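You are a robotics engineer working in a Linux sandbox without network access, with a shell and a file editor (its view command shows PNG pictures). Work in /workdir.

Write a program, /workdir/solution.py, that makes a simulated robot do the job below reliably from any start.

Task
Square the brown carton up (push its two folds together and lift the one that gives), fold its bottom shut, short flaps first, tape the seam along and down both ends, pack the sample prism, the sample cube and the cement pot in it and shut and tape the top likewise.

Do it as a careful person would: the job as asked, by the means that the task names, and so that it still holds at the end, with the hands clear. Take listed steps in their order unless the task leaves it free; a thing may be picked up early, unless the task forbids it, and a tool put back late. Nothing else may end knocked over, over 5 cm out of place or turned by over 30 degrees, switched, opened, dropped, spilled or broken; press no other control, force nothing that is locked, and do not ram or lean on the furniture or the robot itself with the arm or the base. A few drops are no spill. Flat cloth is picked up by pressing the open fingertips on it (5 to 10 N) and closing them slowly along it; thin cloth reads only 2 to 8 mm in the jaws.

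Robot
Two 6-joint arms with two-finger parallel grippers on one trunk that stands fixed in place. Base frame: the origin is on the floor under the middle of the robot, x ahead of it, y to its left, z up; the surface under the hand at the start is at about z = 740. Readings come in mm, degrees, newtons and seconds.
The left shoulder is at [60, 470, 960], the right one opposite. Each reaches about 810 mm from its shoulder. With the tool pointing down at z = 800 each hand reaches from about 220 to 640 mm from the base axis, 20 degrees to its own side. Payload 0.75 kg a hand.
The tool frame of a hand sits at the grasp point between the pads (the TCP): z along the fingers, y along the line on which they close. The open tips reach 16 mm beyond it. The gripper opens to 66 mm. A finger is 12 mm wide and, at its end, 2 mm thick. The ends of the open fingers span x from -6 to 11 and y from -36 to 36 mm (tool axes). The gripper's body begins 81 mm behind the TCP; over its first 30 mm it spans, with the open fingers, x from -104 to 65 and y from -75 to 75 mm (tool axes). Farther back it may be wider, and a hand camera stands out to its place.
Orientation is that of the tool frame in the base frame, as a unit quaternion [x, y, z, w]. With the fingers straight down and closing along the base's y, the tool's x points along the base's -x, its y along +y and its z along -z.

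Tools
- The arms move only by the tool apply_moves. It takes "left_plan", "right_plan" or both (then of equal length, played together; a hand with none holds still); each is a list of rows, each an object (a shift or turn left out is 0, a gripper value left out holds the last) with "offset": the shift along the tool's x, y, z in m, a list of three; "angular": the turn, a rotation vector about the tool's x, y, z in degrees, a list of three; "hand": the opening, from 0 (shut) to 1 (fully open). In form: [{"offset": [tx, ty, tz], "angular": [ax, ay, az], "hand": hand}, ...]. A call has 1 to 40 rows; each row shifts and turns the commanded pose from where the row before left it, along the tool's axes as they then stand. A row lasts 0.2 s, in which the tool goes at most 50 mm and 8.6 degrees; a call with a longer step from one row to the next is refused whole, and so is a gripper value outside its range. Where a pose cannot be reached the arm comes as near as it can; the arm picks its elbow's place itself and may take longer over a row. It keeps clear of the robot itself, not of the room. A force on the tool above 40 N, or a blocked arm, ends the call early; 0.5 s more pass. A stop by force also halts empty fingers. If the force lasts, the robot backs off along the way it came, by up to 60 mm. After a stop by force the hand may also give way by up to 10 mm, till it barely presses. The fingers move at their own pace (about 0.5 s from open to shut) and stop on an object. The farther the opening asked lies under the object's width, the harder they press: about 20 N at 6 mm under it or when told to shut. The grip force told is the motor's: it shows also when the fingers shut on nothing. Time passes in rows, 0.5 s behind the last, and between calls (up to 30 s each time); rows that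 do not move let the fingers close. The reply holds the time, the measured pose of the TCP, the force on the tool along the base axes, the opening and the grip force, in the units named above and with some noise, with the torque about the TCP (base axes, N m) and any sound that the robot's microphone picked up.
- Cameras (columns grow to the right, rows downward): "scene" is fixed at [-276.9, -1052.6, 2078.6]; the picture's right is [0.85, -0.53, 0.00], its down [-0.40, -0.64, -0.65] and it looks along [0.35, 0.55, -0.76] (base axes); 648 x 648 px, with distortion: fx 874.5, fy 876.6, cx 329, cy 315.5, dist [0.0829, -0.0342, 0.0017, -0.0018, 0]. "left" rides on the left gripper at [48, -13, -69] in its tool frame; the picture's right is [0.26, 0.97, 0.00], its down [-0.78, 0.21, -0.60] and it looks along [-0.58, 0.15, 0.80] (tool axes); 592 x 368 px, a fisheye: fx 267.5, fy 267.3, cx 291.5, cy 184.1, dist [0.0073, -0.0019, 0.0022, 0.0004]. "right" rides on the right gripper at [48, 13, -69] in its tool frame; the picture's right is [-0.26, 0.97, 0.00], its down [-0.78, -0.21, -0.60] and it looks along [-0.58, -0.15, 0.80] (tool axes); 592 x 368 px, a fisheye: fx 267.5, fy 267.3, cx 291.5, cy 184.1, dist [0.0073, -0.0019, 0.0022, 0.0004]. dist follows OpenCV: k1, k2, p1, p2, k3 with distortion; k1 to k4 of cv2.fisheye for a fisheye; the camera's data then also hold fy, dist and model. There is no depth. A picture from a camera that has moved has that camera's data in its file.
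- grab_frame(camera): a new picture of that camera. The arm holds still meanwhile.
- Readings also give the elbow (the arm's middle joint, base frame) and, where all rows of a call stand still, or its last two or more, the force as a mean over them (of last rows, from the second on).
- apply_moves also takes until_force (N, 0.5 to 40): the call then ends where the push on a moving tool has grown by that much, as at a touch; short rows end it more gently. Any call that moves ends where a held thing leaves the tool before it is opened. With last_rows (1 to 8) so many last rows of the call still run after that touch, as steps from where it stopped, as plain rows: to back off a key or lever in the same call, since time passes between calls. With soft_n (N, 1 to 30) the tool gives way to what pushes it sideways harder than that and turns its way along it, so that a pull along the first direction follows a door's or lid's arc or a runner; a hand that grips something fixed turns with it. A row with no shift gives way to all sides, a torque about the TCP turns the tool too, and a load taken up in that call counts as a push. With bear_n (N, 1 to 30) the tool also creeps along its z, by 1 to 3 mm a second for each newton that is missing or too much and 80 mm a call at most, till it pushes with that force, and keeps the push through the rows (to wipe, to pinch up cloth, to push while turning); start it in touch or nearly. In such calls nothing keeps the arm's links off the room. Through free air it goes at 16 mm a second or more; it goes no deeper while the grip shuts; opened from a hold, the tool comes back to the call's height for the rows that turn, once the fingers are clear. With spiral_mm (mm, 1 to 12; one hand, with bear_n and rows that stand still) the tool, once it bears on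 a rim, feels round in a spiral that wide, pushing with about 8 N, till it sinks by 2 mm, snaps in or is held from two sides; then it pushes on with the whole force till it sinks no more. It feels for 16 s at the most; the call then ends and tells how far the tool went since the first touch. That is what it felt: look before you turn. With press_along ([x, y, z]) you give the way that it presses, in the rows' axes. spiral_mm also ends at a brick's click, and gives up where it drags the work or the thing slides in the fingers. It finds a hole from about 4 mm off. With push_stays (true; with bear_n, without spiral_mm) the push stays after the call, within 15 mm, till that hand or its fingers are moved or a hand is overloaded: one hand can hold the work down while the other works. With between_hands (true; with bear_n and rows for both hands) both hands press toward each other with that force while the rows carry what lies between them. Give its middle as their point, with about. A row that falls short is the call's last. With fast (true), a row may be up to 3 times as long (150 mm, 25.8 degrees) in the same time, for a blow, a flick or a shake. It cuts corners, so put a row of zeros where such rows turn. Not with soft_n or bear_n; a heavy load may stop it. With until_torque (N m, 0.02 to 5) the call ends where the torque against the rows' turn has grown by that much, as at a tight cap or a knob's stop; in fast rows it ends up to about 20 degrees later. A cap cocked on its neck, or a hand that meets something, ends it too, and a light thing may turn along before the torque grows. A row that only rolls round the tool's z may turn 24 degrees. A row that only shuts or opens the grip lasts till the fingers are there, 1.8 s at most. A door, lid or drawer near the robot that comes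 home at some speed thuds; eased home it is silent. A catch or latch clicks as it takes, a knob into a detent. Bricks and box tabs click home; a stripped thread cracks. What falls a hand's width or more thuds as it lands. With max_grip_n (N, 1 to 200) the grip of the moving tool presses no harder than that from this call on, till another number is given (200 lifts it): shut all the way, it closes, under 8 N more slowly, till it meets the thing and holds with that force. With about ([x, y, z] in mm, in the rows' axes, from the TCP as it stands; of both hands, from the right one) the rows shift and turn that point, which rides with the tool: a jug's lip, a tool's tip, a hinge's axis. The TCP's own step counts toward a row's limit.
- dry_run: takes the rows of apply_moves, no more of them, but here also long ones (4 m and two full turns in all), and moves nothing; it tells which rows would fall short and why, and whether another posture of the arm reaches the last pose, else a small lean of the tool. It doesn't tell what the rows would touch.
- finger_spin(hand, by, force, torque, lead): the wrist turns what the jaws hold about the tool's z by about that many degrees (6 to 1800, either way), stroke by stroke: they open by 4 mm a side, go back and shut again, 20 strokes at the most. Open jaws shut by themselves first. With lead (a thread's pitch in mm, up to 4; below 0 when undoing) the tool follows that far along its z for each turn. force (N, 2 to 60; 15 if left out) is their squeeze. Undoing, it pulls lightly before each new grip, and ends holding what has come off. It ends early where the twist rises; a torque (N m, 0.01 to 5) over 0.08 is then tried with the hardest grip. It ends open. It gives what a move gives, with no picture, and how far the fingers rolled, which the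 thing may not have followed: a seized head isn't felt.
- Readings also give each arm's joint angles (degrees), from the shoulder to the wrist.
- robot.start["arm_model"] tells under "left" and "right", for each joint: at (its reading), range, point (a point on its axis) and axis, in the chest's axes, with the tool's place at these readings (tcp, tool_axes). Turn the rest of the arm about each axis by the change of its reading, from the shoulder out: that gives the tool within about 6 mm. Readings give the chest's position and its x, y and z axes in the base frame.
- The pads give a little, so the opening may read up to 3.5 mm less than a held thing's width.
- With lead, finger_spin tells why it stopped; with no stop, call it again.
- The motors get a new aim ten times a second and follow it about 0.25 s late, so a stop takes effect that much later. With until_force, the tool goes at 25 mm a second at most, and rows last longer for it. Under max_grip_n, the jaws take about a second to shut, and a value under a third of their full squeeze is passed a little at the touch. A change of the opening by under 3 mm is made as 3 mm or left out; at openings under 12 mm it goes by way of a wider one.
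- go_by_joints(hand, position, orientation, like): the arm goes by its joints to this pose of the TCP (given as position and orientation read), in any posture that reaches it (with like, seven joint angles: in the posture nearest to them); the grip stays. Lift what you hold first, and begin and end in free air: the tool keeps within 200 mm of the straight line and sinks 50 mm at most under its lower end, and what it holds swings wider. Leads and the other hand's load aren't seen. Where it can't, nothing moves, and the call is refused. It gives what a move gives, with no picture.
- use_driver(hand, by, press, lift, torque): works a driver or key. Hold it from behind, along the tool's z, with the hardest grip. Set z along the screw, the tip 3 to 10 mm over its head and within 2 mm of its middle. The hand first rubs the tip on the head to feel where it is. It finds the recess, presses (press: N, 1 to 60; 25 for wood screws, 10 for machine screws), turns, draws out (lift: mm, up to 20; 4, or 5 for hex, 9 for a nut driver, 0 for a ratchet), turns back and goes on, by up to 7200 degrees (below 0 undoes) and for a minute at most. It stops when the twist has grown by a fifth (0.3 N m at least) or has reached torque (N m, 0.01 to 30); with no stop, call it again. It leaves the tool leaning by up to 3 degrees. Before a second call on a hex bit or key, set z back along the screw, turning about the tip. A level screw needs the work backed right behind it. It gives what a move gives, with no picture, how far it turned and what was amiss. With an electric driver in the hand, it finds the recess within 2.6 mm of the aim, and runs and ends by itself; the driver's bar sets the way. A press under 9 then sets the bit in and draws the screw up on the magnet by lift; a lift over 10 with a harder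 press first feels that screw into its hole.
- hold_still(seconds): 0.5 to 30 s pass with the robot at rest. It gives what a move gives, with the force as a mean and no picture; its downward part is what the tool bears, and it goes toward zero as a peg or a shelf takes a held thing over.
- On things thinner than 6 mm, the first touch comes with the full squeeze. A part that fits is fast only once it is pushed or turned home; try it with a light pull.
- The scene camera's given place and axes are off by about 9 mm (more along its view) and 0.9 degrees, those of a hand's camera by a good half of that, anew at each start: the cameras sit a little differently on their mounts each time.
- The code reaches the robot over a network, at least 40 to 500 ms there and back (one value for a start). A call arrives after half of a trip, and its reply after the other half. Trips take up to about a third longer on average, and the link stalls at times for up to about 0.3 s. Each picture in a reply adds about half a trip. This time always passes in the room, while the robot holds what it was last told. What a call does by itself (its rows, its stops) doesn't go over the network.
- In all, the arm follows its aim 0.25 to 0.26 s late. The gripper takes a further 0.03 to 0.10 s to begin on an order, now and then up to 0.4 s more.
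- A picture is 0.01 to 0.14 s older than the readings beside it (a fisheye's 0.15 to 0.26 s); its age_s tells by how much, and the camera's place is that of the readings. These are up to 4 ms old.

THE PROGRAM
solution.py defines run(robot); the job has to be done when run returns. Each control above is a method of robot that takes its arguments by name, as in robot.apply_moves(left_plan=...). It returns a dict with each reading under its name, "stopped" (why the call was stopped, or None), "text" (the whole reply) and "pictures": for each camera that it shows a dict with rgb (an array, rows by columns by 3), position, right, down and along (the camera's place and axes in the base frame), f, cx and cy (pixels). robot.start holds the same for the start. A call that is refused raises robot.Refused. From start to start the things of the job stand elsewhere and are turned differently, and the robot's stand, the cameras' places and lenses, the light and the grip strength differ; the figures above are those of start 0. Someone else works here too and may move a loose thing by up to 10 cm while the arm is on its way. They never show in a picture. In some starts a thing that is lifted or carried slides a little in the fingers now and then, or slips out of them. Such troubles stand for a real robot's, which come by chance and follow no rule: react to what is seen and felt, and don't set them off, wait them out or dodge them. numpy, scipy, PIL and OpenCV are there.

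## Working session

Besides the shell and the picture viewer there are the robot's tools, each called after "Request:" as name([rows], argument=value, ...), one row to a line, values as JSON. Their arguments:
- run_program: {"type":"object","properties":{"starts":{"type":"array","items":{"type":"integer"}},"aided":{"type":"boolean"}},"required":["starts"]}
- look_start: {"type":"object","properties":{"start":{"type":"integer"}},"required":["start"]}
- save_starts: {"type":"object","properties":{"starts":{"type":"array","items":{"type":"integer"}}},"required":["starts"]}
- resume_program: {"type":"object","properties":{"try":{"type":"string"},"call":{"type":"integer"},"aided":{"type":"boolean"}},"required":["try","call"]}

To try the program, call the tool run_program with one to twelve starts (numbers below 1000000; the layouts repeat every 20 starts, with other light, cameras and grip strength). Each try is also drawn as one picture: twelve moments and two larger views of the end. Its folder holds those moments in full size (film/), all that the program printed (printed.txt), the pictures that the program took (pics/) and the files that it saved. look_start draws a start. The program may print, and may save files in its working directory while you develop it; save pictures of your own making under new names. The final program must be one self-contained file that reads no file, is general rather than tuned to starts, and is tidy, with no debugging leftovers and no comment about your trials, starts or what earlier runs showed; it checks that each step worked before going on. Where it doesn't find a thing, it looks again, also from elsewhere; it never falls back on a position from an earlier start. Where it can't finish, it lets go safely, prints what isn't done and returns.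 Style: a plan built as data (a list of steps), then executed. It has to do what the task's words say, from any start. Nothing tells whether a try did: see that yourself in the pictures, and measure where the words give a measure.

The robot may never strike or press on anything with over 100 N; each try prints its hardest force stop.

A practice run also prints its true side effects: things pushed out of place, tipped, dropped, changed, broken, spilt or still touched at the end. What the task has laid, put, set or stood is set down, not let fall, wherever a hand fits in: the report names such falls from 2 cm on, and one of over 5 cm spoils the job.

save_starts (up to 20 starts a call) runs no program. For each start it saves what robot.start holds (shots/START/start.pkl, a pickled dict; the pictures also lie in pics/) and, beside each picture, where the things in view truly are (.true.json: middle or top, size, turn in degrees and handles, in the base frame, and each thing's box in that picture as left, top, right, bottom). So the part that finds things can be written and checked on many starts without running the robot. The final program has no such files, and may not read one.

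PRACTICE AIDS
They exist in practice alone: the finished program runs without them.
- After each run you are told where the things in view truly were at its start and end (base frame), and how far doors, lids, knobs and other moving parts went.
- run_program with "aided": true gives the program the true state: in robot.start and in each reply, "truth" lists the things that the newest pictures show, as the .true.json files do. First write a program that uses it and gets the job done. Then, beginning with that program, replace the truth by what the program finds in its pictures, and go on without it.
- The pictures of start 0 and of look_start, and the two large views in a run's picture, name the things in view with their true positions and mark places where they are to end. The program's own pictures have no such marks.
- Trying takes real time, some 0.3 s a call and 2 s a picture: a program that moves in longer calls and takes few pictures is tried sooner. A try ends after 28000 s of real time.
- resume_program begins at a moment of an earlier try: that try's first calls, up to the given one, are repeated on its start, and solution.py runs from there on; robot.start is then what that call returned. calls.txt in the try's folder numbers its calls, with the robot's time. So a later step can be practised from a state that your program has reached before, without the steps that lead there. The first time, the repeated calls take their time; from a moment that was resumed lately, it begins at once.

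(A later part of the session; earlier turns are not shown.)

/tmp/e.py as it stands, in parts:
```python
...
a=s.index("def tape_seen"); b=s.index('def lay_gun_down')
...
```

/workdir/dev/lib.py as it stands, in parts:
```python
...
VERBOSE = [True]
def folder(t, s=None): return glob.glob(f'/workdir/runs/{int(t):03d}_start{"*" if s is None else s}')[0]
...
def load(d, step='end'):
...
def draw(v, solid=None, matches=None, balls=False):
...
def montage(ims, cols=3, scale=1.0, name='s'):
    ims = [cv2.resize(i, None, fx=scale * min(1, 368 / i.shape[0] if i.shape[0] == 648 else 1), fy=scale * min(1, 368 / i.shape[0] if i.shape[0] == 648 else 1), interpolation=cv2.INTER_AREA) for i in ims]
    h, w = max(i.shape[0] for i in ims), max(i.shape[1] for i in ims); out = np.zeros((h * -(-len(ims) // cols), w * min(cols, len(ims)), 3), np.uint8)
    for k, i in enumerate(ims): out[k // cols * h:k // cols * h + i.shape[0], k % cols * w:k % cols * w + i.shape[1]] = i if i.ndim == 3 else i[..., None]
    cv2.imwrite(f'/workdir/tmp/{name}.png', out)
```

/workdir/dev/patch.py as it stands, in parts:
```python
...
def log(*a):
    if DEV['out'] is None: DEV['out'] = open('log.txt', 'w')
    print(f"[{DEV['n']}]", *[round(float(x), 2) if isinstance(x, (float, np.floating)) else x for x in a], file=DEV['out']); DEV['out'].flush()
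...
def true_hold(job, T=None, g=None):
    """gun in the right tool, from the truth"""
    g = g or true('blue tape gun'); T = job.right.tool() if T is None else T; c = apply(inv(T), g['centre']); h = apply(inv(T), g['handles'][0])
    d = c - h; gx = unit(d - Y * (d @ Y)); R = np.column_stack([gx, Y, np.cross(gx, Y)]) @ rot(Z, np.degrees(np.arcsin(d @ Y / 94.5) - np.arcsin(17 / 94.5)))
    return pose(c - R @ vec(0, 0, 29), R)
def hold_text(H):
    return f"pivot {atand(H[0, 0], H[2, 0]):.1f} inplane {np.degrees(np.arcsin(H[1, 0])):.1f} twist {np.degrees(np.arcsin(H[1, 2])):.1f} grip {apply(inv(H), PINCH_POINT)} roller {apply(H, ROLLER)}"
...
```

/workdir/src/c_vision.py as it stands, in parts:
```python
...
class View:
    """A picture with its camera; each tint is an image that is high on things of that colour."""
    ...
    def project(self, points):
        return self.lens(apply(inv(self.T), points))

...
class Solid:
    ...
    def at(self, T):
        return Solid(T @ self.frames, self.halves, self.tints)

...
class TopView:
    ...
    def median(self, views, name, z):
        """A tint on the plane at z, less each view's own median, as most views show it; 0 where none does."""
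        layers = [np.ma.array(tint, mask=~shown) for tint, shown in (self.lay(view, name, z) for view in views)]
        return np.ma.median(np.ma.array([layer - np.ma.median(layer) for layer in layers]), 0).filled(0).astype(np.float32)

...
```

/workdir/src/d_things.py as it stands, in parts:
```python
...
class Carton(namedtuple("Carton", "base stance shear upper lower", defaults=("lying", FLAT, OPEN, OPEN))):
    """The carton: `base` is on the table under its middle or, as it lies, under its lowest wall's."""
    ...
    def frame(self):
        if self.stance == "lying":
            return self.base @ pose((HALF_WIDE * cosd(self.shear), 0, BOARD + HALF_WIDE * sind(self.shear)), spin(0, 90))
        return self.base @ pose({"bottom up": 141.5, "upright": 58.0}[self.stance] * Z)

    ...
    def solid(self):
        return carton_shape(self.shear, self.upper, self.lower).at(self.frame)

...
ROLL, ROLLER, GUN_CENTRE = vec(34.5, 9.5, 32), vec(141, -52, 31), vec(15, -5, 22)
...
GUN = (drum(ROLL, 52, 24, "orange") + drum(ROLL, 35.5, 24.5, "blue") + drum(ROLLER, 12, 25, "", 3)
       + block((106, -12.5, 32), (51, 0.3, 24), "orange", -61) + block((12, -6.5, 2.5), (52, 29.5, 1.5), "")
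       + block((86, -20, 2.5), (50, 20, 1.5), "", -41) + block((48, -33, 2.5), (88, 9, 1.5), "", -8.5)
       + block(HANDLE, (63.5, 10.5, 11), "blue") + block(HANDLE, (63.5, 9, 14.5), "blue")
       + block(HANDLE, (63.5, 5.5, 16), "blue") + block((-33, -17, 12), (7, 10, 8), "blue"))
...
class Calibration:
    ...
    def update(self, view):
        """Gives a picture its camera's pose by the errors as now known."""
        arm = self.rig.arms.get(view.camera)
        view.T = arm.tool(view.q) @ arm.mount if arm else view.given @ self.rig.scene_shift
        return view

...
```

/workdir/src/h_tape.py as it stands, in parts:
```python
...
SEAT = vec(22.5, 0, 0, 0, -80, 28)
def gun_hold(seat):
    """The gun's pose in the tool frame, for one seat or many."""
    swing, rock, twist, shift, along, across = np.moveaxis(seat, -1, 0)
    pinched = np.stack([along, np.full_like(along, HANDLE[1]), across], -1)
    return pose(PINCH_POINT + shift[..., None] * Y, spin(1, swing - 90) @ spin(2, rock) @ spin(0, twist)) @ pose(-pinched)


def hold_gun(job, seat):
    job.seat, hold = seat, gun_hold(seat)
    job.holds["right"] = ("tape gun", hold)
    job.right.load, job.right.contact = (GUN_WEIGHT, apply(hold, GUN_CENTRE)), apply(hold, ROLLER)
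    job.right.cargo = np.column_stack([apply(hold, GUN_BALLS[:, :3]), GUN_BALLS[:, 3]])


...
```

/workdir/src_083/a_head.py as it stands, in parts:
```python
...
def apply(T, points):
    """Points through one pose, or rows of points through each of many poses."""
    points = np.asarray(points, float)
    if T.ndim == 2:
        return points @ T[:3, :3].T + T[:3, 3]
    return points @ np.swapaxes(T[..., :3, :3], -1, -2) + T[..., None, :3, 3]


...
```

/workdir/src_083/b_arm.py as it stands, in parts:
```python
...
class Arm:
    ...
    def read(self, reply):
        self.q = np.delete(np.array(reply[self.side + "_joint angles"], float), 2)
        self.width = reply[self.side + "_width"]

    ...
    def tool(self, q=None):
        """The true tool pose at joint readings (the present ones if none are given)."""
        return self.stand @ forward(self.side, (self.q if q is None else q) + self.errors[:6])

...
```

```bash
cd /workdir && cat > dev/h <<'E'
#!/bin/bash
# hold table: dev/h FOLDER
grep "  hold \|TROUBLE\|gun width\|=====.*\(gun\|tape\)" $1/log.txt | sed 's/  */ /g; s/\[ /[/g; s/ \]/]/g; s/pivot/p/g; s/inplane/r/g; s/twist/t/g; s/hold //; s/roller \[[^]]*\]//g; s/\(\.[0-9]\)[0-9]/\1/g' | cut -c1-130
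E
chmod +x dev/h; dev/h runs/088_start12 | sed -n '3,12p;14p;18p;22p;26p;30p;34p;38,46p'; echo; dev/h runs/088_start3 | sed -n '2,24p;30p;40p;50p;56,68p'; grep -h "gripper_force" runs/088_start12/calls.txt | head -2; sed -n '668,674p' runs/088_start12/calls.txt | cut -c1-150
```

```text
[489] gun width 21.8
[496] p 23.1 r 0.9 t -1.1 grip [-80.3 -15.6 27.1]  (106, 0.6) w 21.8 | true p 22.3 r 0.0 t 0.0 grip [-80.5 -18.4 24.2]  0
[496] ===== tape bottom clock 682 cpu 47
[502] p 23.6 r -0.1 t -1.5 grip [-81.2 -15.6 24.7]  (144, 0.7) w 21.8 | true p 22.5 r -0.3 t 0.0 grip [-80.3 -18.4 25.2]  0
[506] p 24.0 r -0.2 t -1.5 grip [-81.2 -15.6 24.7]  (144, 0.8) w 21.8 | true p 22.8 r -0.1 t 0.0 grip [-79.6 -17.7 25.8]  0
[510] p 24.2 r -0.0 t -1.5 grip [-81.2 -15.6 24.7]  (134, 0.7) w 21.8 | true p 22.4 r -0.4 t 0.0 grip [-79.4 -18.5 26.6]  0
[514] p 24.3 r 0.0 t -1.6 grip [-81.2 -15.6 24.7]  (135, 0.7) w 21.8 | true p 22.7 r -0.8 t 0.0 grip [-79. -18.2 26.3]  0
[518] p 24.4 r 0.2 t -1.6 grip [-81.2 -15.6 24.7]  (132, 0.7) w 21.8 | true p 23.0 r -0.8 t 0.0 grip [-79.9 -18.4 26.0]  0
[522] p 24.8 r 6.5 t -1.5 grip [-81.0 -15.6 24.7]  (99, 0.5) w 22.6 | true p 23.0 r 6.4 t 0.0 grip [-80.9 -18. 26.3]  0
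[526] p 25.6 r 12.4 t -1.5 grip [-80.9 -15.6 24.7]  (79, 0.4) w 31.4 | true p 22.3 r 12.7 t 0.0 grip [-83.3 -21.7 26.7]  0
[537] p 25.3 r 10.8 t -1.5 grip [-80.9 -15.6 24.7]  (79, 0.4) w 30.6 | true p 23.2 r 12.0 t 0.0 grip [-83.9 -21.2 25.9]  0
[553] p 23.6 r 0.2 t -1.6 grip [-81.2 -15.5 24.7]  (127, 0.6) w 21.8 | true p 22.5 r 1.2 t 0.0 grip [-85.6 -18.2 24.6]  0
[569] p 23.7 r 9.4 t -1.5 grip [-81.0 -15.5 24.7]  (81, 0.4) w 29.6 | true p 21.1 r 11.4 t 0.0 grip [-88.7 -21.0 24.1]  0
[589] p 23.7 r 11.7 t -1.5 grip [-80.9 -15.6 24.7]  (89, 0.3) w 29.8 | true p 20.2 r 11.7 t 0.0 grip [-88.1 -21.6 24.4]  0
[605] p 23.7 r 11.7 t -1.5 grip [-80.9 -15.6 24.7]  (32, 0.2) w 25.6 | true p 20.2 r 8.3 t 0.0 grip [-88.2 -18.6 24.0]  0
[621] p 26.3 r -6.0 t -1.5 grip [-81.4 -15.6 24.7]  (70, 0.4) w 22.6 | true p 24.3 r -4.9 t 0.0 grip [-91.1 -16.5 23.0]  0
[637] p 26.9 r -2.3 t -1.5 grip [-81.3 -15.6 24.7]  (111, 0.6) w 22.0 | true p 25.2 r -1.4 t 0.0 grip [-87.0 -16.7 23.3]  0
[641] p 26.8 r 4.0 t -1.5 grip [-81.1 -15.6 24.7]  (95, 0.6) w 22.4 | true p 26.2 r 5.2 t 0.0 grip [-83.1 -17.0 22.6]  0
[645] p 26.3 r 9.7 t -1.5 grip [-81.0 -15.6 24.7]  (72, 0.4) w 26.8 | true p 25.7 r 9.6 t 0.0 grip [-81.1 -17.3 23.7]  0
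[649] p 26.3 r 9.7 t -1.5 grip [-81.0 -15.6 24.7]  (21, 0.2) w 32.0 | true p 25.5 r 13.0 t 0.0 grip [-77.7 -20.6 23.6]  0
[653] p 26.3 r 9.7 t -1.5 grip [-81.0 -15.6 24.7]  (71, 0.3) w 22.6 | true p 24.7 r -5.3 t 0.0 grip [-73.6 -18.3 19.6]  0
[657] p 26.3 r 9.7 t -1.5 grip [-81.0 -15.6 24.7]  (86, 0.3) w 22.6 | true p 24.2 r -5.7 t 0.0 grip [-74.0 -19.1 20.6]  0
[661] p 26.3 r 9.7 t -1.5 grip [-81.0 -15.6 24.7]  (72, 0.3) w 22.6 | true p 24.7 r -5.2 t 0.0 grip [-73.8 -18.9 19.3]  0
[665] p 26.3 r 9.7 t -1.5 grip [-81.0 -15.6 24.7]  (56, 0.3) w 22.6 | true p 24.7 r -5.8 t 0.0 grip [-74.6 -18.3 20.1]  0
[666] TROUBLE the tape has not gone on in one strip

[532] ===== take gun clock 710 cpu 54
[544] gun width 21.8
[551] p 24.7 r 0.2 t -1.6 grip [-88.2 -14.4 25.]  (78, 0.7) w 21.8 | true p 24.4 r -0.1 t 0.0 grip [-83.8 -18.9 24.9]  0
[551] ===== tape bottom clock 742 cpu 55
[556] p 25.2 r -4.4 t -0.1 grip [-76.0 -18.7 32.7]  (82, 0.5) w 21.8 | true p 25.0 r -0.6 t 0.0 grip [-86.4 -18.7 29.4]  0
[560] p 24.7 r -3.2 t -0.1 grip [-76.0 -18.7 32.7]  (76, 0.4) w 21.8 | true p 24.3 r -0.6 t 0.0 grip [-85.5 -19.1 30.1]  0
[564] p 24.7 r -4.1 t -0.1 grip [-76.0 -18.7 32.7]  (65, 0.4) w 21.8 | true p 24.2 r -0.7 t 0.0 grip [-85.0 -19.7 30.9]  0
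[568] p 24.7 r -4.1 t -0.1 grip [-76.0 -18.7 32.7]  (56, 0.3) w 21.8 | true p 24.3 r -0.5 t 0.0 grip [-85.3 -19.1 30.7]  0
[572] p 24.7 r -4.1 t -0.1 grip [-76.0 -18.7 32.7]  (52, 0.3) w 21.8 | true p 24.3 r -0.8 t 0.0 grip [-84.9 -19.1 30.4]  0
[576] p 24.7 r -4.1 t -0.1 grip [-76.0 -18.7 32.7]  (62, 0.3) w 21.8 | true p 24.8 r 2.5 t 0.0 grip [-85.2 -19.0 30.3]  0
[580] p 24.7 r -4.1 t -0.1 grip [-76.0 -18.7 32.7]  (45, 0.2) w 22.6 | true p 23.9 r 6.2 t 0.0 grip [-85.8 -18.9 30.1]  0
[584] p 24.7 r -4.1 t -0.1 grip [-76.0 -18.7 32.7]  (41, 0.2) w 23.2 | true p 24.1 r 6.7 t 0.0 grip [-86.3 -19.3 29.6]  0
[584] TROUBLE the tape does not take on the carton's end
[597] ===== take gun clock 818 cpu 61
[617] gun width 21.8
[624] p 21.0 r 0.2 t -1.1 grip [-85.6 -13.9 27.1]  (63, 0.7) w 21.8 | true p 21.6 r -0.1 t 0.0 grip [-79.2 -19.5 27.6]  0
[624] ===== tape bottom clock 857 cpu 63
[629] p 23.0 r -0.6 t 0.1 grip [-89.1 -13.5 25.2]  (91, 0.5) w 21.8 | true p 21.9 r 0.0 t 0.0 grip [-80.1 -18.6 31.9]  0
[633] p 23.0 r -0.6 t 0.1 grip [-89.1 -13.5 25.2]  (64, 0.3) w 21.8 | true p 21.4 r -0.4 t 0.0 grip [-79.6 -19.2 32.9]  0
[637] p 23.0 r -0.6 t 0.1 grip [-89.1 -13.5 25.2]  (58, 0.3) w 21.8 | true p 21.4 r -0.4 t 0.0 grip [-84.7 -19.0 33.2]  0
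[641] p 23.0 r -0.6 t 0.1 grip [-89.1 -13.5 25.2]  (41, 0.2) w 21.8 | true p 22.0 r -0.5 t 0.0 grip [-83.4 -19.4 33.6]  0
[645] p 23.0 r -0.6 t 0.1 grip [-89.1 -13.5 25.2]  (57, 0.3) w 21.8 | true p 22.1 r 0.1 t 0.0 grip [-83.2 -19.1 33.4]  0
[649] p 23.0 r -0.6 t 0.1 grip [-89.1 -13.5 25.2]  (51, 0.2) w 22.4 | true p 21.7 r 4.8 t 0.0 grip [-84.4 -18.8 32.8]  0
[676] p 23.0 r -0.6 t 0.1 grip [-89.1 -13.5 25.2]  (66, 0.4) w 21.8 | true p 20.8 r 0.2 t 0.0 grip [-86.9 -18.0 32.6]  0
[720] p 22.4 r 7.6 t 0.1 grip [-88.6 -13.5 25.2]  (58, 0.5) w 22.8 | true p 21.2 r 6.3 t 0.0 grip [-85.9 -18.6 29.7]  0
[760] p 22.1 r -4.5 t 0.1 grip [-89.3 -13.5 25.2]  (87, 0.5) w 23.0 | true p 20.0 r -6.4 t 0.0 grip [-88.0 -17.3 28.5]  0
[784] p 22.2 r -4.0 t 0.0 grip [-89.3 -13.6 25.2]  (27, 0.3) w 22.8 | true p 19.8 r -6.6 t 0.0 grip [-87.3 -18.5 29.0]  0
[788] p 22.2 r -4.0 t 0.0 grip [-89.3 -13.6 25.2]  (45, 0.3) w 22.8 | true p 19.6 r -6.2 t 0.0 grip [-87.6 -18.5 28.5]  0
[792] p 22.2 r -4.0 t 0.0 grip [-89.3 -13.6 25.2]  (63, 0.4) w 22.8 | true p 19.7 r -6.2 t 0.0 grip [-87.6 -18.5 27.5]  0
[793] TROUBLE the tape has not gone on in one strip
[823] ===== take gun clock 1099 cpu 99
[839] gun width 21.8
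[846] p 20.8 r 0.2 t -1.3 grip [-83.8 -13.9 28.2]  (65, 0.7) w 21.8 | true p 20.8 r 0.2 t 0.0 grip [-77.6 -18.9 29.2]  0
[846] ===== tape bottom clock 1135 cpu 101
[848] TROUBLE stopped in row 14 (right hand): the held thing left the tool
[851] ===== take gun clock 1145 cpu 101
[870] TROUBLE right hand out of reach, approached as far as the arm can: row 2 (row 2: the arm would meet the robot's body
[876] ===== take gun clock 1184 cpu 108
[887] TROUBLE right hand out of reach, approached as far as the arm can: row 1 (row 1: the arm would meet the robot's body
668 869.0 s apply_moves
669 870.0 s apply_moves
670 874.0 s apply_moves
671 876.5 s apply_moves
672 878.3 s apply_moves
673 882.5 s apply_moves
674 883.2 s go_by_joints
```

```bash
cd /workdir && cat > /tmp/v2.py <<'E'
exec(open('/workdir/dev/lib.py').read())
job,views=load(folder(88,3),'')
V={v.n:v for v in views}
ims=[]
for n in (555,567,699):
    r,s=V[n],V[n+1]; tool=r.tools['right']; H=true_hold(None,tool,s.truth['blue tape gun']); G=GUN.at(tool@H)
    r.hiding=np.zeros((0,4))
    ims.append(draw(r,G)); im=draw(s,G); c=s.project((tool@H)[None,:3,3])[0].astype(int); c=np.clip(c,(148,92),(500,556))
    ims.append(cv2.resize(im[c[1]-92:c[1]+92,c[0]-148:c[0]+148],None,fx=2,fy=2))
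montage(ims,2,0.9)
print(V[556].T[:3,3])
E
python3 /tmp/v2.py
```

```text
[ 186.88 -717.58 1530.6 ]
```

View /workdir/tmp/s.png

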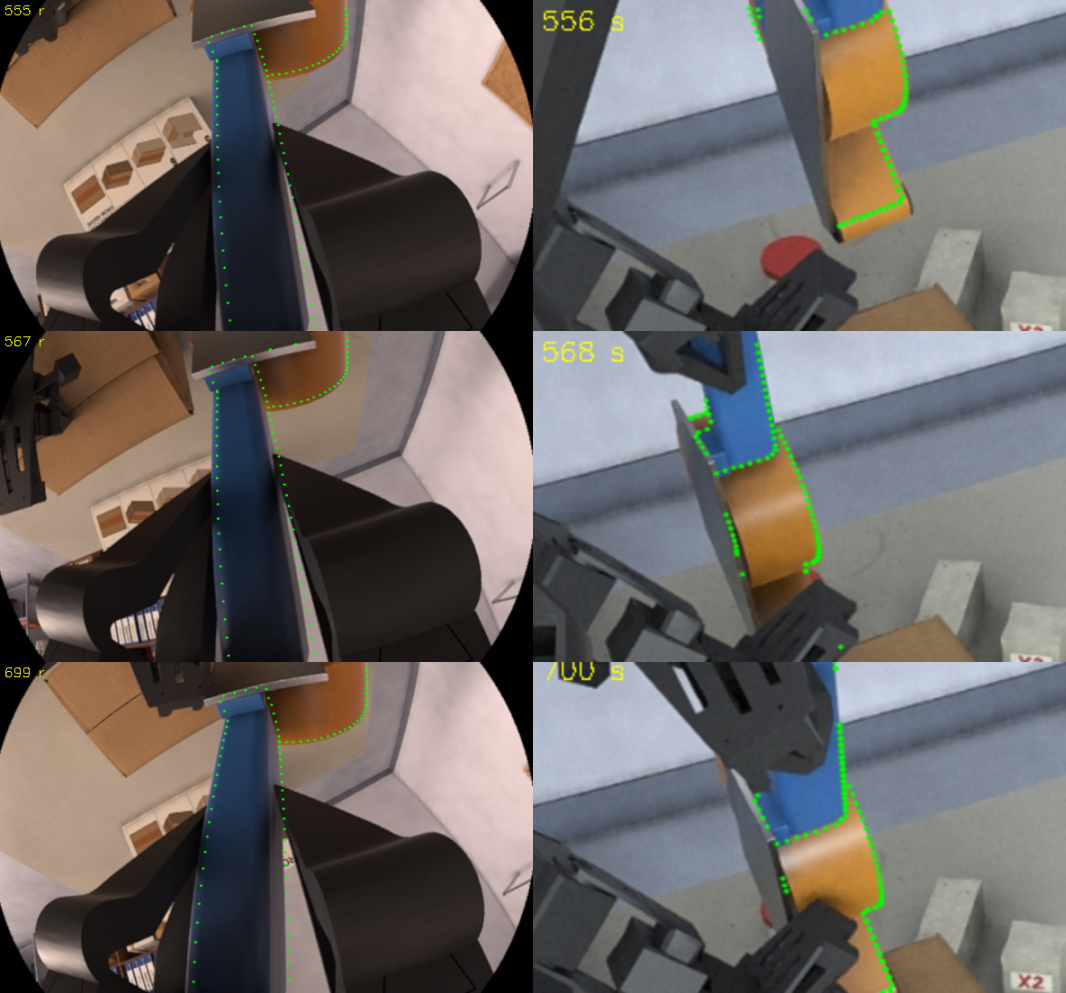

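```bash
cd /workdir && cat > /tmp/v2.py <<'E'
exec(open('/workdir/dev/lib.py').read())
ims=[]
for s in (4,):
    job,views=load(folder(88,s),'')
    L=[v for v in views if v.camera=='left' and v.step.startswith('tape')]
    ims+=[draw(v) for v in L[:4]]
montage(ims,2,0.8)
E
python3 /tmp/v2.py; sed -n 75,92p src/c_vision.py; grep -n "def sees" -A12 src/c_vision.py
```

```text
    def framed(self, uv, border=4):
        return ((uv > border) & (uv < self.size - 1 - border)).all(-1)

    def sees(self, points):
        """Which points lie in the picture and are not hidden by the robot."""
        offset, balls = points - self.T[:3, 3], self.hiding[:, :3] - self.T[:3, 3]
        depth = unit(offset) @ balls.T
        hidden = ((balls ** 2).sum(1) - depth ** 2 < self.hiding[:, 3] ** 2) & (depth > 0) & (depth < norm(offset)[..., None] + 5)
        hidden, eye = hidden.any(-1), self.T[:3, 3]
        for z in (PLATFORM_TOP, PLATFORM_TOP - 55):
            crossing = eye + offset * ((z - eye[2]) / np.minimum(offset[..., 2:], -1e-6))
            hidden |= (points[..., 2] < z) & (crossing[..., 0] < PLATFORM_FRONT) & (np.abs(crossing[..., 1]) < 640)
        return self.framed(self.project(points)) & ~hidden


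class Solid:
    """A thing's shape as tinted boxes."""
79:    def sees(self, points):
80-        """Which points lie in the picture and are not hidden by the robot."""
81-        offset, balls = points - self.T[:3, 3], self.hiding[:, :3] - self.T[:3, 3]
82-        depth = unit(offset) @ balls.T
83-        hidden = ((balls ** 2).sum(1) - depth ** 2 < self.hiding[:, 3] ** 2) & (depth > 0) & (depth < norm(offset)[..., None] + 5)
84-        hidden, eye = hidden.any(-1), self.T[:3, 3]
85-        for z in (PLATFORM_TOP, PLATFORM_TOP - 55):
86-            crossing = eye + offset * ((z - eye[2]) / np.minimum(offset[..., 2:], -1e-6))
87-            hidden |= (points[..., 2] < z) & (crossing[..., 0] < PLATFORM_FRONT) & (np.abs(crossing[..., 1]) < 640)
88-        return self.framed(self.project(points)) & ~hidden
89-
90-
91-class Solid:
```

View /workdir/tmp/s.png

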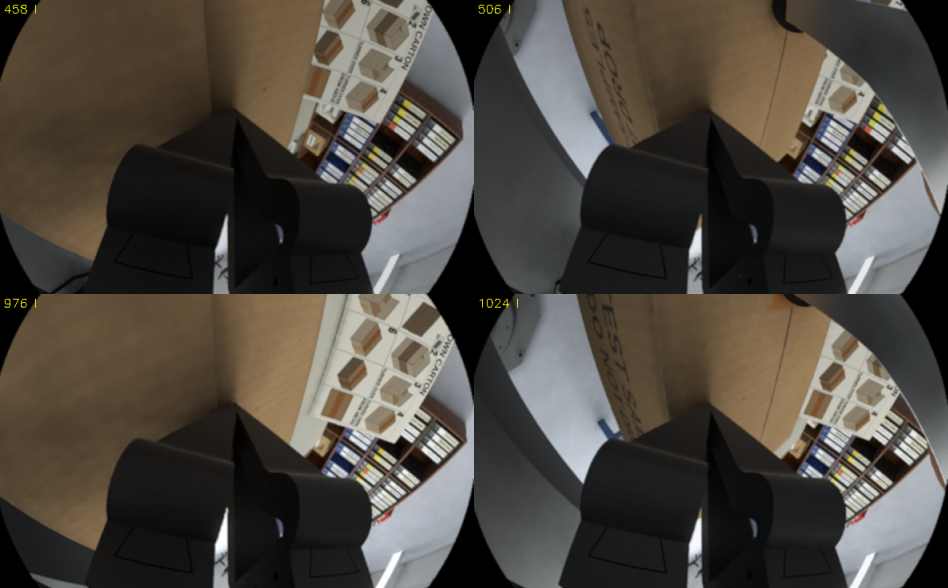

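```bash
cd /workdir && cat > dev/seat_eval.py <<'E'
exec(open('/workdir/dev/lib.py').read()); VERBOSE[0]=False
import sys, time
def episodes(d):
    D = pickle.load(open(d + '/dev.pkl', 'rb'))
    files = sorted(glob.glob(d + '/pics/*.png'), key=lambda f: int(os.path.basename(f).split('_')[0])); files = files[len(files) - len(D['views']):]
    vs=[]
    for e,f in zip(D['views'],files):
        v = View.__new__(View); vars(v).update(e); v.tints = {}; v.file=f; vs.append(v)
    states=[(s[0],s[1],pickle.loads(s[2])) for s in D['states']]
    for k,(name,n,st) in enumerate(states[:-1]):
        if not name.startswith('tape'): continue
        end=states[k+1][1]; c=Carton(*st['job']['carton']); t=st['truth']['brown carton']
        off=c.solid.frames[0 if c.stance!='upright' else 2,:3,3]-t['centre']; off[2]=0
        pairs=[(a,b) for a,b in zip(vs,vs[1:]) if a.camera=='right' and b.camera=='scene' and n-2<=a.n<=end and b.n==a.n+1 and 'blue tape gun' in b.truth and b.truth['blue tape gun']['centre'][2]>830]
        if len(pairs)>1: yield f'{os.path.basename(d)[1:3]}:{d.split("start")[1]:2} {name[5:8]}',c,off,pairs
def pix(v): v.rgb = cv2.imread(v.file)[:, :, ::-1].copy(); v.tints={}; return v
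class Stub:
    def __init__(s): s.holds={}; s.right=s; s.width=22
    def tool(s): return s.pair[0].tools['right']
    def look(s,camera,cargo=True): return pix(s.pair[camera=='scene'])
def truth_gun(job,found=None): job.found=found
def evaluate(pats,stride=1,detail=False):
    for d in sorted(sum([glob.glob('/workdir/runs/'+p) for p in pats],[])):
        if not os.path.exists(d+'/dev.pkl'): continue
        for name,c,off,pairs in episodes(d):
            job=Stub(); rows=[]; job.seat=SEAT; hold_gun(job,SEAT)
            for i,p in enumerate(pairs):
                if i>1 and i%stride: continue
                job.pair=p; tool=job.tool(); t=p[1].truth['blue tape gun']
                if t['time']!=p[1].n and t['time']!=p[0].n: continue
                try: (measure_gun if i<2 else follow_gun)(job)
                except Trouble: pass
                e=c.frame[:3,:3].T@(apply(tool@gun_hold(job.seat),ROLLER)-apply(tool@true_hold(None,tool,t),ROLLER)-off)
                rows.append((*e,job.found.share,job.found.count))
                if detail: print(i,np.round(e),np.round(job.seat,1),job.found.count,round(job.found.share,2),hold_text(true_hold(None,tool,t))[:75])
                for v in p: v.rgb=None; v.tints={}
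            r=np.array(rows); q=r[1:-1] if len(r)>3 else r[1:]
            print(name,len(r),'med',np.round(np.median(q[:,:3],0)),'max',np.round(np.abs(q[:,:3]).max(0)),'share',np.round(np.percentile(r[:,3],[0,50]),2),'n',int(r[:,4].min()))
E
cat > /tmp/a.py <<'E'
exec(open('/workdir/dev/seat_eval.py').read())
evaluate(['088_*'],2)
E
time python3 /tmp/a.py
```

```text
88:12 bot 22 med [ 7. -9. -0.] max [37. 17. 30.] share [0.23 0.47] n 27
88:3  bot 6 med [15. -5.  7.] max [22.  5. 10.] share [0.24 0.4 ] n 47
88:3  bot 22 med [ 1. -3. -5.] max [29.  7. 15.] share [0.25 0.4 ] n 27
88:4  bot 22 med [ 5. -7.  1.] max [17. 15.  3.] share [0.38 0.51] n 62
88:4  top 22 med [ 8. -5.  2.] max [13. 19. 18.] share [0.29 0.45] n 40
88:9  bot 22 med [ 4. -7.  2.] max [11. 13.  3.] share [0.37 0.55] n 61
88:9  top 21 med [ 4. -5.  1.] max [6. 7. 2.] share [0.42 0.68] n 71
real	1m10.263s
user	2m8.368s
sys	0m0.584s
```

```bash
cd /workdir && ls && wc src/* && cat src/h_tape.py
```

```text
dev
pics
runs
shots
solution.py
src
src_083
start0
tmp
   156    569   3965 src/a_head.py
   431   2660  21290 src/b_arm.py
   294   1879  14693 src/c_vision.py
   277   1916  14295 src/d_things.py
   184    937   8655 src/e_job.py
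   250   1541  11930 src/f_goods.py
   381   2540  20356 src/g_carton.py
   238   1590  11714 src/h_tape.py
    99    416   3768 src/z_plan.py
  2310  14048 110666 total
# ---------------------------------------------------------------------------------------- tape

GUN_PINCH, GUN_WEIGHT = vec(-76, -17, 27), 4.0          # where the pads take the handle
PINCH_POINT = vec(2, 0, 12)                             # about which the gun swings in a light grip, in the tool frame
# A seat: how far the gun has swung, rocked and twisted between the pads, its shift toward one of them,
# and where along and across the handle they pinch it.
SEAT = vec(22.5, 0, 0, 0, -80, 28)


def gun_hold(seat):
    """The gun's pose in the tool frame, for one seat or many."""
    swing, rock, twist, shift, along, across = np.moveaxis(seat, -1, 0)
    pinched = np.stack([along, np.full_like(along, HANDLE[1]), across], -1)
    return pose(PINCH_POINT + shift[..., None] * Y, spin(1, swing - 90) @ spin(2, rock) @ spin(0, twist)) @ pose(-pinched)


def hold_gun(job, seat):
    job.seat, hold = seat, gun_hold(seat)
    job.holds["right"] = ("tape gun", hold)
    job.right.load, job.right.contact = (GUN_WEIGHT, apply(hold, GUN_CENTRE)), apply(hold, ROLLER)
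    job.right.cargo = np.column_stack([apply(hold, GUN_BALLS[:, :3]), GUN_BALLS[:, 3]])


def fit_seat(job, seats, sigma):
    """Measures how the gun sits in the hand, beginning with the best of some seats; tells whether it is seen there."""
    views, tool = [job.look("right"), job.look("scene", cargo=False)], job.right.tool()
    views[0].hiding, middle = np.zeros((0, 4)), tool @ gun_hold(seats.mean(0))
    seat = seats[sweep(views, GUN.at(middle), tool @ gun_hold(seats) @ inv(middle), 1.5)]
    found = fit(views, lambda x: GUN.at(tool @ gun_hold(seat + x)), sigma, step=5, slack=1)
    seen = found.share > 0.4 and found.count > 20
    if job.right.width < 12:
        raise Trouble("the tape gun has left the hand")
    if seen:
        hold_gun(job, seat + found.x)
    truth_gun(job, found)  #dev
    return seen


def measure_gun(job):
    if not fit_seat(job, SEAT + grid(span(12, 2), span(6, 1), (0,), span(4, 1), span(12, 4), (0,)), (4, 4, 1, 2, 4, 3)):
        raise Trouble("the tape gun is not seen in the hand")


def follow_gun(job):
    """Measures how far the gun has swung and rocked between the fingers, as it does under load."""
    fit_seat(job, job.seat * (1, 0, 1, 1, 1, 1) + grid(span(5, 1), span(9, 1), *[(0,)] * 4), (3, 4, 0.02, 0.02, 0.02, 0.02))


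def topple_gun(job):
    """Tips the gun over from its edge onto its plate."""
    top, across = apply(job.gun, ROLL) * (1, 1, 0) + (TABLE + 90) * Z, job.gun[:3, 2]
    outward = unit((top - shoulder("right")) * (1, 1, 0))
    start, end = (job.right.within_reach(lambda lean: pointing(top + away * across, outward, 90 - lean)) for away in (55, -25))
    job.grip("right", 0)
    job.travel("right", shifted(start, 110 * Z))
    job.move(speed=8, right=[start, end, shifted(end, 110 * Z)])
    job.gun = None


def take_gun(job):
    """Lifts the gun in a light grip, so that it swings down, leans the hand and grips hard."""
    def over(place, height=0, dip=90):
        toward = unit(place[:3, 0] * (1, 1, 0)) * np.sign(place[2, 2])
        return pointing(apply(place, GUN_PINCH) + height * Z, toward, dip, at=PINCH_POINT)

    for _ in range(5):
        if job.gun is None:
            job.find_gun()
        if abs(job.gun[2, 2]) < 0.5:
            topple_gun(job)
            continue
        job.grip("right", 1)
        job.travel("right", over(job.gun, 110))
        place, found = fit_on_table([job.look("scene"), job.look("right")], GUN, job.gun, 14)
        truth_place('blue tape gun', place, found)  #dev
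        job.gun, moved = place if found.share > 0.5 else None, gap(job.gun, place)[0]
        if job.gun is not None and moved < 10:
            break
    else:
        raise Trouble("the tape gun does not stay in its place")
    trim = job.settle("right", over(place, 28))
    job.settle("right", shifted(over(place), trim))
    job.grip("right", 0, 12)
    width = job.grip("right", 0, 12)
    log('  gun width', width)  #dev
    if abs(width - 19) > 5:
        raise Trouble("the hand has missed the tape gun")
    job.gun = None
    hold_gun(job, SEAT * (0, 1, 1, 1, 1, 1))
    job.move(speed=10, right=over(place, 275))
    job.travel("right", over(job.gun_home, 275))
    hold_gun(job, SEAT)
    job.move(turn=3, rest=3, right=over(job.gun_home, 275, 57))
    job.grip("right", 0)
    measure_gun(job)


# The roller's way: its place along the seam and above the carton's middle, the gun's pitch, the push along
# the seam and down, and a shift aside. On the end walls it aims deep, as the gun gives way in the fingers.
TO_START = ((-156, 70, -68), (-156, 40, -78), (-156, 15, -86), (-136, 15, -86))
ONTO_START = ((-120, 15, -86, 5), (-112, 15, -86, 9), (-108, 20, -86, 10))
UP_START = ((-122, 30, -82, 4), (-122, 43, -77, 4), (-126, 52, -73, 3), (-133, 58, -70, 1.5), (-136, 68, -66), (-122, 74, -63))
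FIRST_STRETCH = ((-113, 70, -62, 0, 1), (-113, 67, -62, 0, 6), (-105, 67, -62, 1, 9), (-88, 67, -62, 1, 10), (-68, 67, -64, 1, 11))
ALONG_SEAM = ((-40, 66, -62, 1, 11), (0, 66, -60, 1, 10), (40, 66, -58, 1, 9), (75, 67, -52, 0, 7), (100, 69, -45, 0, 5))
OVER_END = ((112, 69, -38, 0, 4), (122, 69, -35, 0, 3), (128, 70, -35, 0, 1), (138, 68, -35), (141, 54, -35))
DOWN_END = ((137, 52, -35, -3, 0, -2), (133, 52, -35, -5, 0, -5), (131, 52, -35, -6, 0, -6), (131, 44, -35, -6, 0, -6),
            (131, 32, -35, -6, 0, -6), (131, 18, -35, -6, 0, -6))
CUT = ((131, 6, -35, -6, 0, -6), (134, 6, -42, -3, 0, -4), (134, 6, -50, -3, 0, -4), (134, 6, -57, -3, 0, -4), (170, 2, -50),
       (300, 12, -50))


def roller_at(job, along, height, pitch, forward=0, down=0, aside=0):
    """The right hand's pose and push for the roller at a place over the carton; less steep if out of reach."""
    frame = job.carton.frame

    def hand(less):
        R = frame[:3, :3] @ spin(1, 180 + pitch + less) @ spin(0, -90)
        return pose(apply(frame, (along, aside, height)) - R @ ROLLER, R) @ inv(job.holds["right"][1])

    return job.right.within_reach(hand), forward * job.carton.along - down * Z


def roll(job, waypoints, speed=5):
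    """Leads the roller through waypoints; gives the sounds heard: "rip" as tape runs off, "snap" as it parts."""
    job.heard.clear()
    for waypoint in waypoints:
        job.move(speed=speed, turn=2, rest=2, right=roller_at(job, *waypoint))
        follow_gun(job)
        truth_roller(job, waypoint)  #dev
    return set(job.heard)


def press_beside_seam(job):
    """Moves the left fingertips out of the gun's way, to keep the carton from sliding."""
    beside = FOLD_NEAR._replace(offset=-20, radius=24)
    T, job.pressing = job.left.goal, False
    job.move(speed=8, left=[(T, -3 * Z), shifted(T, 14 * Z - 10 * job.carton.frame[:3, 1]),
                            on_flap(job, "left", beside, 90, above=16)[0], on_flap(job, "left", beside, 90, 14)])


def tape_seam(job):
    """Lays one strip up the left wall, along the seam and down the right wall, and cuts it."""
    near = shifted(job.right.goal, (job.carton.frame[0, 3] + 20 - job.right.tip[0]) * X + 50 * Z)
    job.move(speed=20, turn=4, right=[near] + [roller_at(job, along, 100, pitch, aside=aside) for along, pitch, aside in
                                               ((250, -65, 60), (60, -55, 80), (-150, -60, 60))])
    job.move(speed=5, left=(job.left.goal, job.left.push - 2.5 * Z))
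    measure_gun(job)
    roll(job, TO_START, 8)
    if not any("rip" in roll(job, [waypoint], 4) for waypoint in ONTO_START):
        raise Trouble("the tape does not take on the carton's end")
    job.measure_carton("left")
    heard = roll(job, UP_START + FIRST_STRETCH)
    press_beside_seam(job)
    job.measure_carton("left")
    heard |= roll(job, ALONG_SEAM) | roll(job, OVER_END + DOWN_END, 4)
    cut = "snap" in roll(job, CUT, 5)
    job.move(speed=8, left=[(job.left.goal, -2 * Z), shifted(job.left.goal, 25 * Z), shifted(job.left.goal, 90 * Z)])
    if "snap" in heard or not cut:
        raise Trouble("the tape has not gone on in one strip")


def bare_places(carton, views):
    """The places along the seam and down the end walls that look no other than the card beside them."""
    places = [(along, TOP, Z) for along in span(108, 18)]
    places += [(end * (HALF_LONG + BOARD), TOP - depth, end * carton.along) for end in (-1, 1) for depth in (12, 22, 32)]
    band, bare = span(14, 2), []
    for along, height, outward in places:
        points, contrasts = apply(carton.frame, grid((along,), np.r_[band, band / 2 - 44, band / 2 + 44], (height,))), []
        for view in views:
            if view.sees(points).all() and unit(view.T[:3, 3] - points[0]) @ outward > 0.2:
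                tape, near, far = np.median(view.sample("brown", view.project(points)).reshape(3, -1), 1)
                contrasts.append(min(abs(tape - near), abs(tape - far)))
        log('  tape', along, height, np.round(100 * np.array(contrasts)))  #dev
        if contrasts and max(contrasts) < 0.045:
            bare.append((along, height))
    return bare


def check_tape(job):
    """Looks at the strip from above and from both ends."""
    frame = job.carton.frame
    for side in SIDES:
        job.grip(side, 1)
    above = job.look_at("right", apply(frame, (-50, 0, TOP)), apply(frame, (30, 0, TOP + 220)))
    for side, end in reversed(SIGN.items()):
        job.face(side, apply(frame, (90 * end, 0, TOP)), apply(frame, (290 * end, 0, TOP + 130)))
    views = job.measure_carton(*SIDES)
    if any(job.carton.shows_raised(views, flap, job.gun) for flap in (NEAR, FAR)):
        raise Trouble("the tape does not hold the flaps")
    if bare_places(job.carton, views + [above]):
        raise Trouble("the tape does not run all the way")


def lay_gun_down(job):
    """Stands the gun on its roller end at its first place and lets it swing flat in a light grip."""
    home, hold = job.gun_home, job.holds["right"][1]
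    foot, grip = ROLLER * (1, 1, 0), apply(inv(hold), PINCH_POINT)

    def gun(pitch):
        return home @ pose(foot) @ pose(NONE, spin(1, pitch)) @ pose(-foot - 12 * sind(pitch) * X)

    def hand(pitch, dip):
        return pointing(apply(gun(pitch), grip), home[:3, 0], dip, at=PINCH_POINT)

    along = apply(inv(job.carton.frame), job.right.tip)[0]
    if along < 240:
        job.move(speed=15, turn=3, right=[roller_at(job, stop, 110, -60, aside=70) for stop in np.linspace(along, 280, 3)])
    upright, dip = gun(72) @ inv(hold), 72 - atand(hold[0, 0], hold[2, 0])
    level_with = shifted(upright, (job.right.goal[0, 3] - upright[0, 3]) * X + 60 * Z)
    job.move(speed=20, turn=4, right=[level_with, shifted(upright, 45 * Z)])
    job.move(speed=6, rest=2, right=upright)
    job.right.load = (GUN_WEIGHT / 2, PINCH_POINT)
    job.grip("right", 0, 12)
    job.move(speed=7, turn=3, right=[hand(72 * (1 - t), dip + (90 - dip) * min(1, 1.3 * t)) for t in np.linspace(0.15, 1, 8)])
    job.forget_hold("right")
    job.gun = home
    job.move(rest=2, right=job.right.goal)
    job.grip("right", 1)
    job.shift("right", 120 * Z, speed=15)


def put_gun_back(job):
    """Lays the gun down, and anew if it does not lie as it did at first."""
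    for _ in range(3):
        if "right" in job.holds:
            lay_gun_down(job)
            place, found = fit_on_table([job.look("scene"), job.look("right")], GUN, job.gun, 28)
            truth_place('blue tape gun', place, found)  #dev
            job.gun = place if found.share > 0.5 else None
        if job.gun is None:
            job.find_gun()
        distance, angle = gap(job.gun, job.gun_home)
        if distance < 38 and angle < 20:
            return
        take_gun(job)
    raise Trouble("the tape gun does not come to lie in its place")
```

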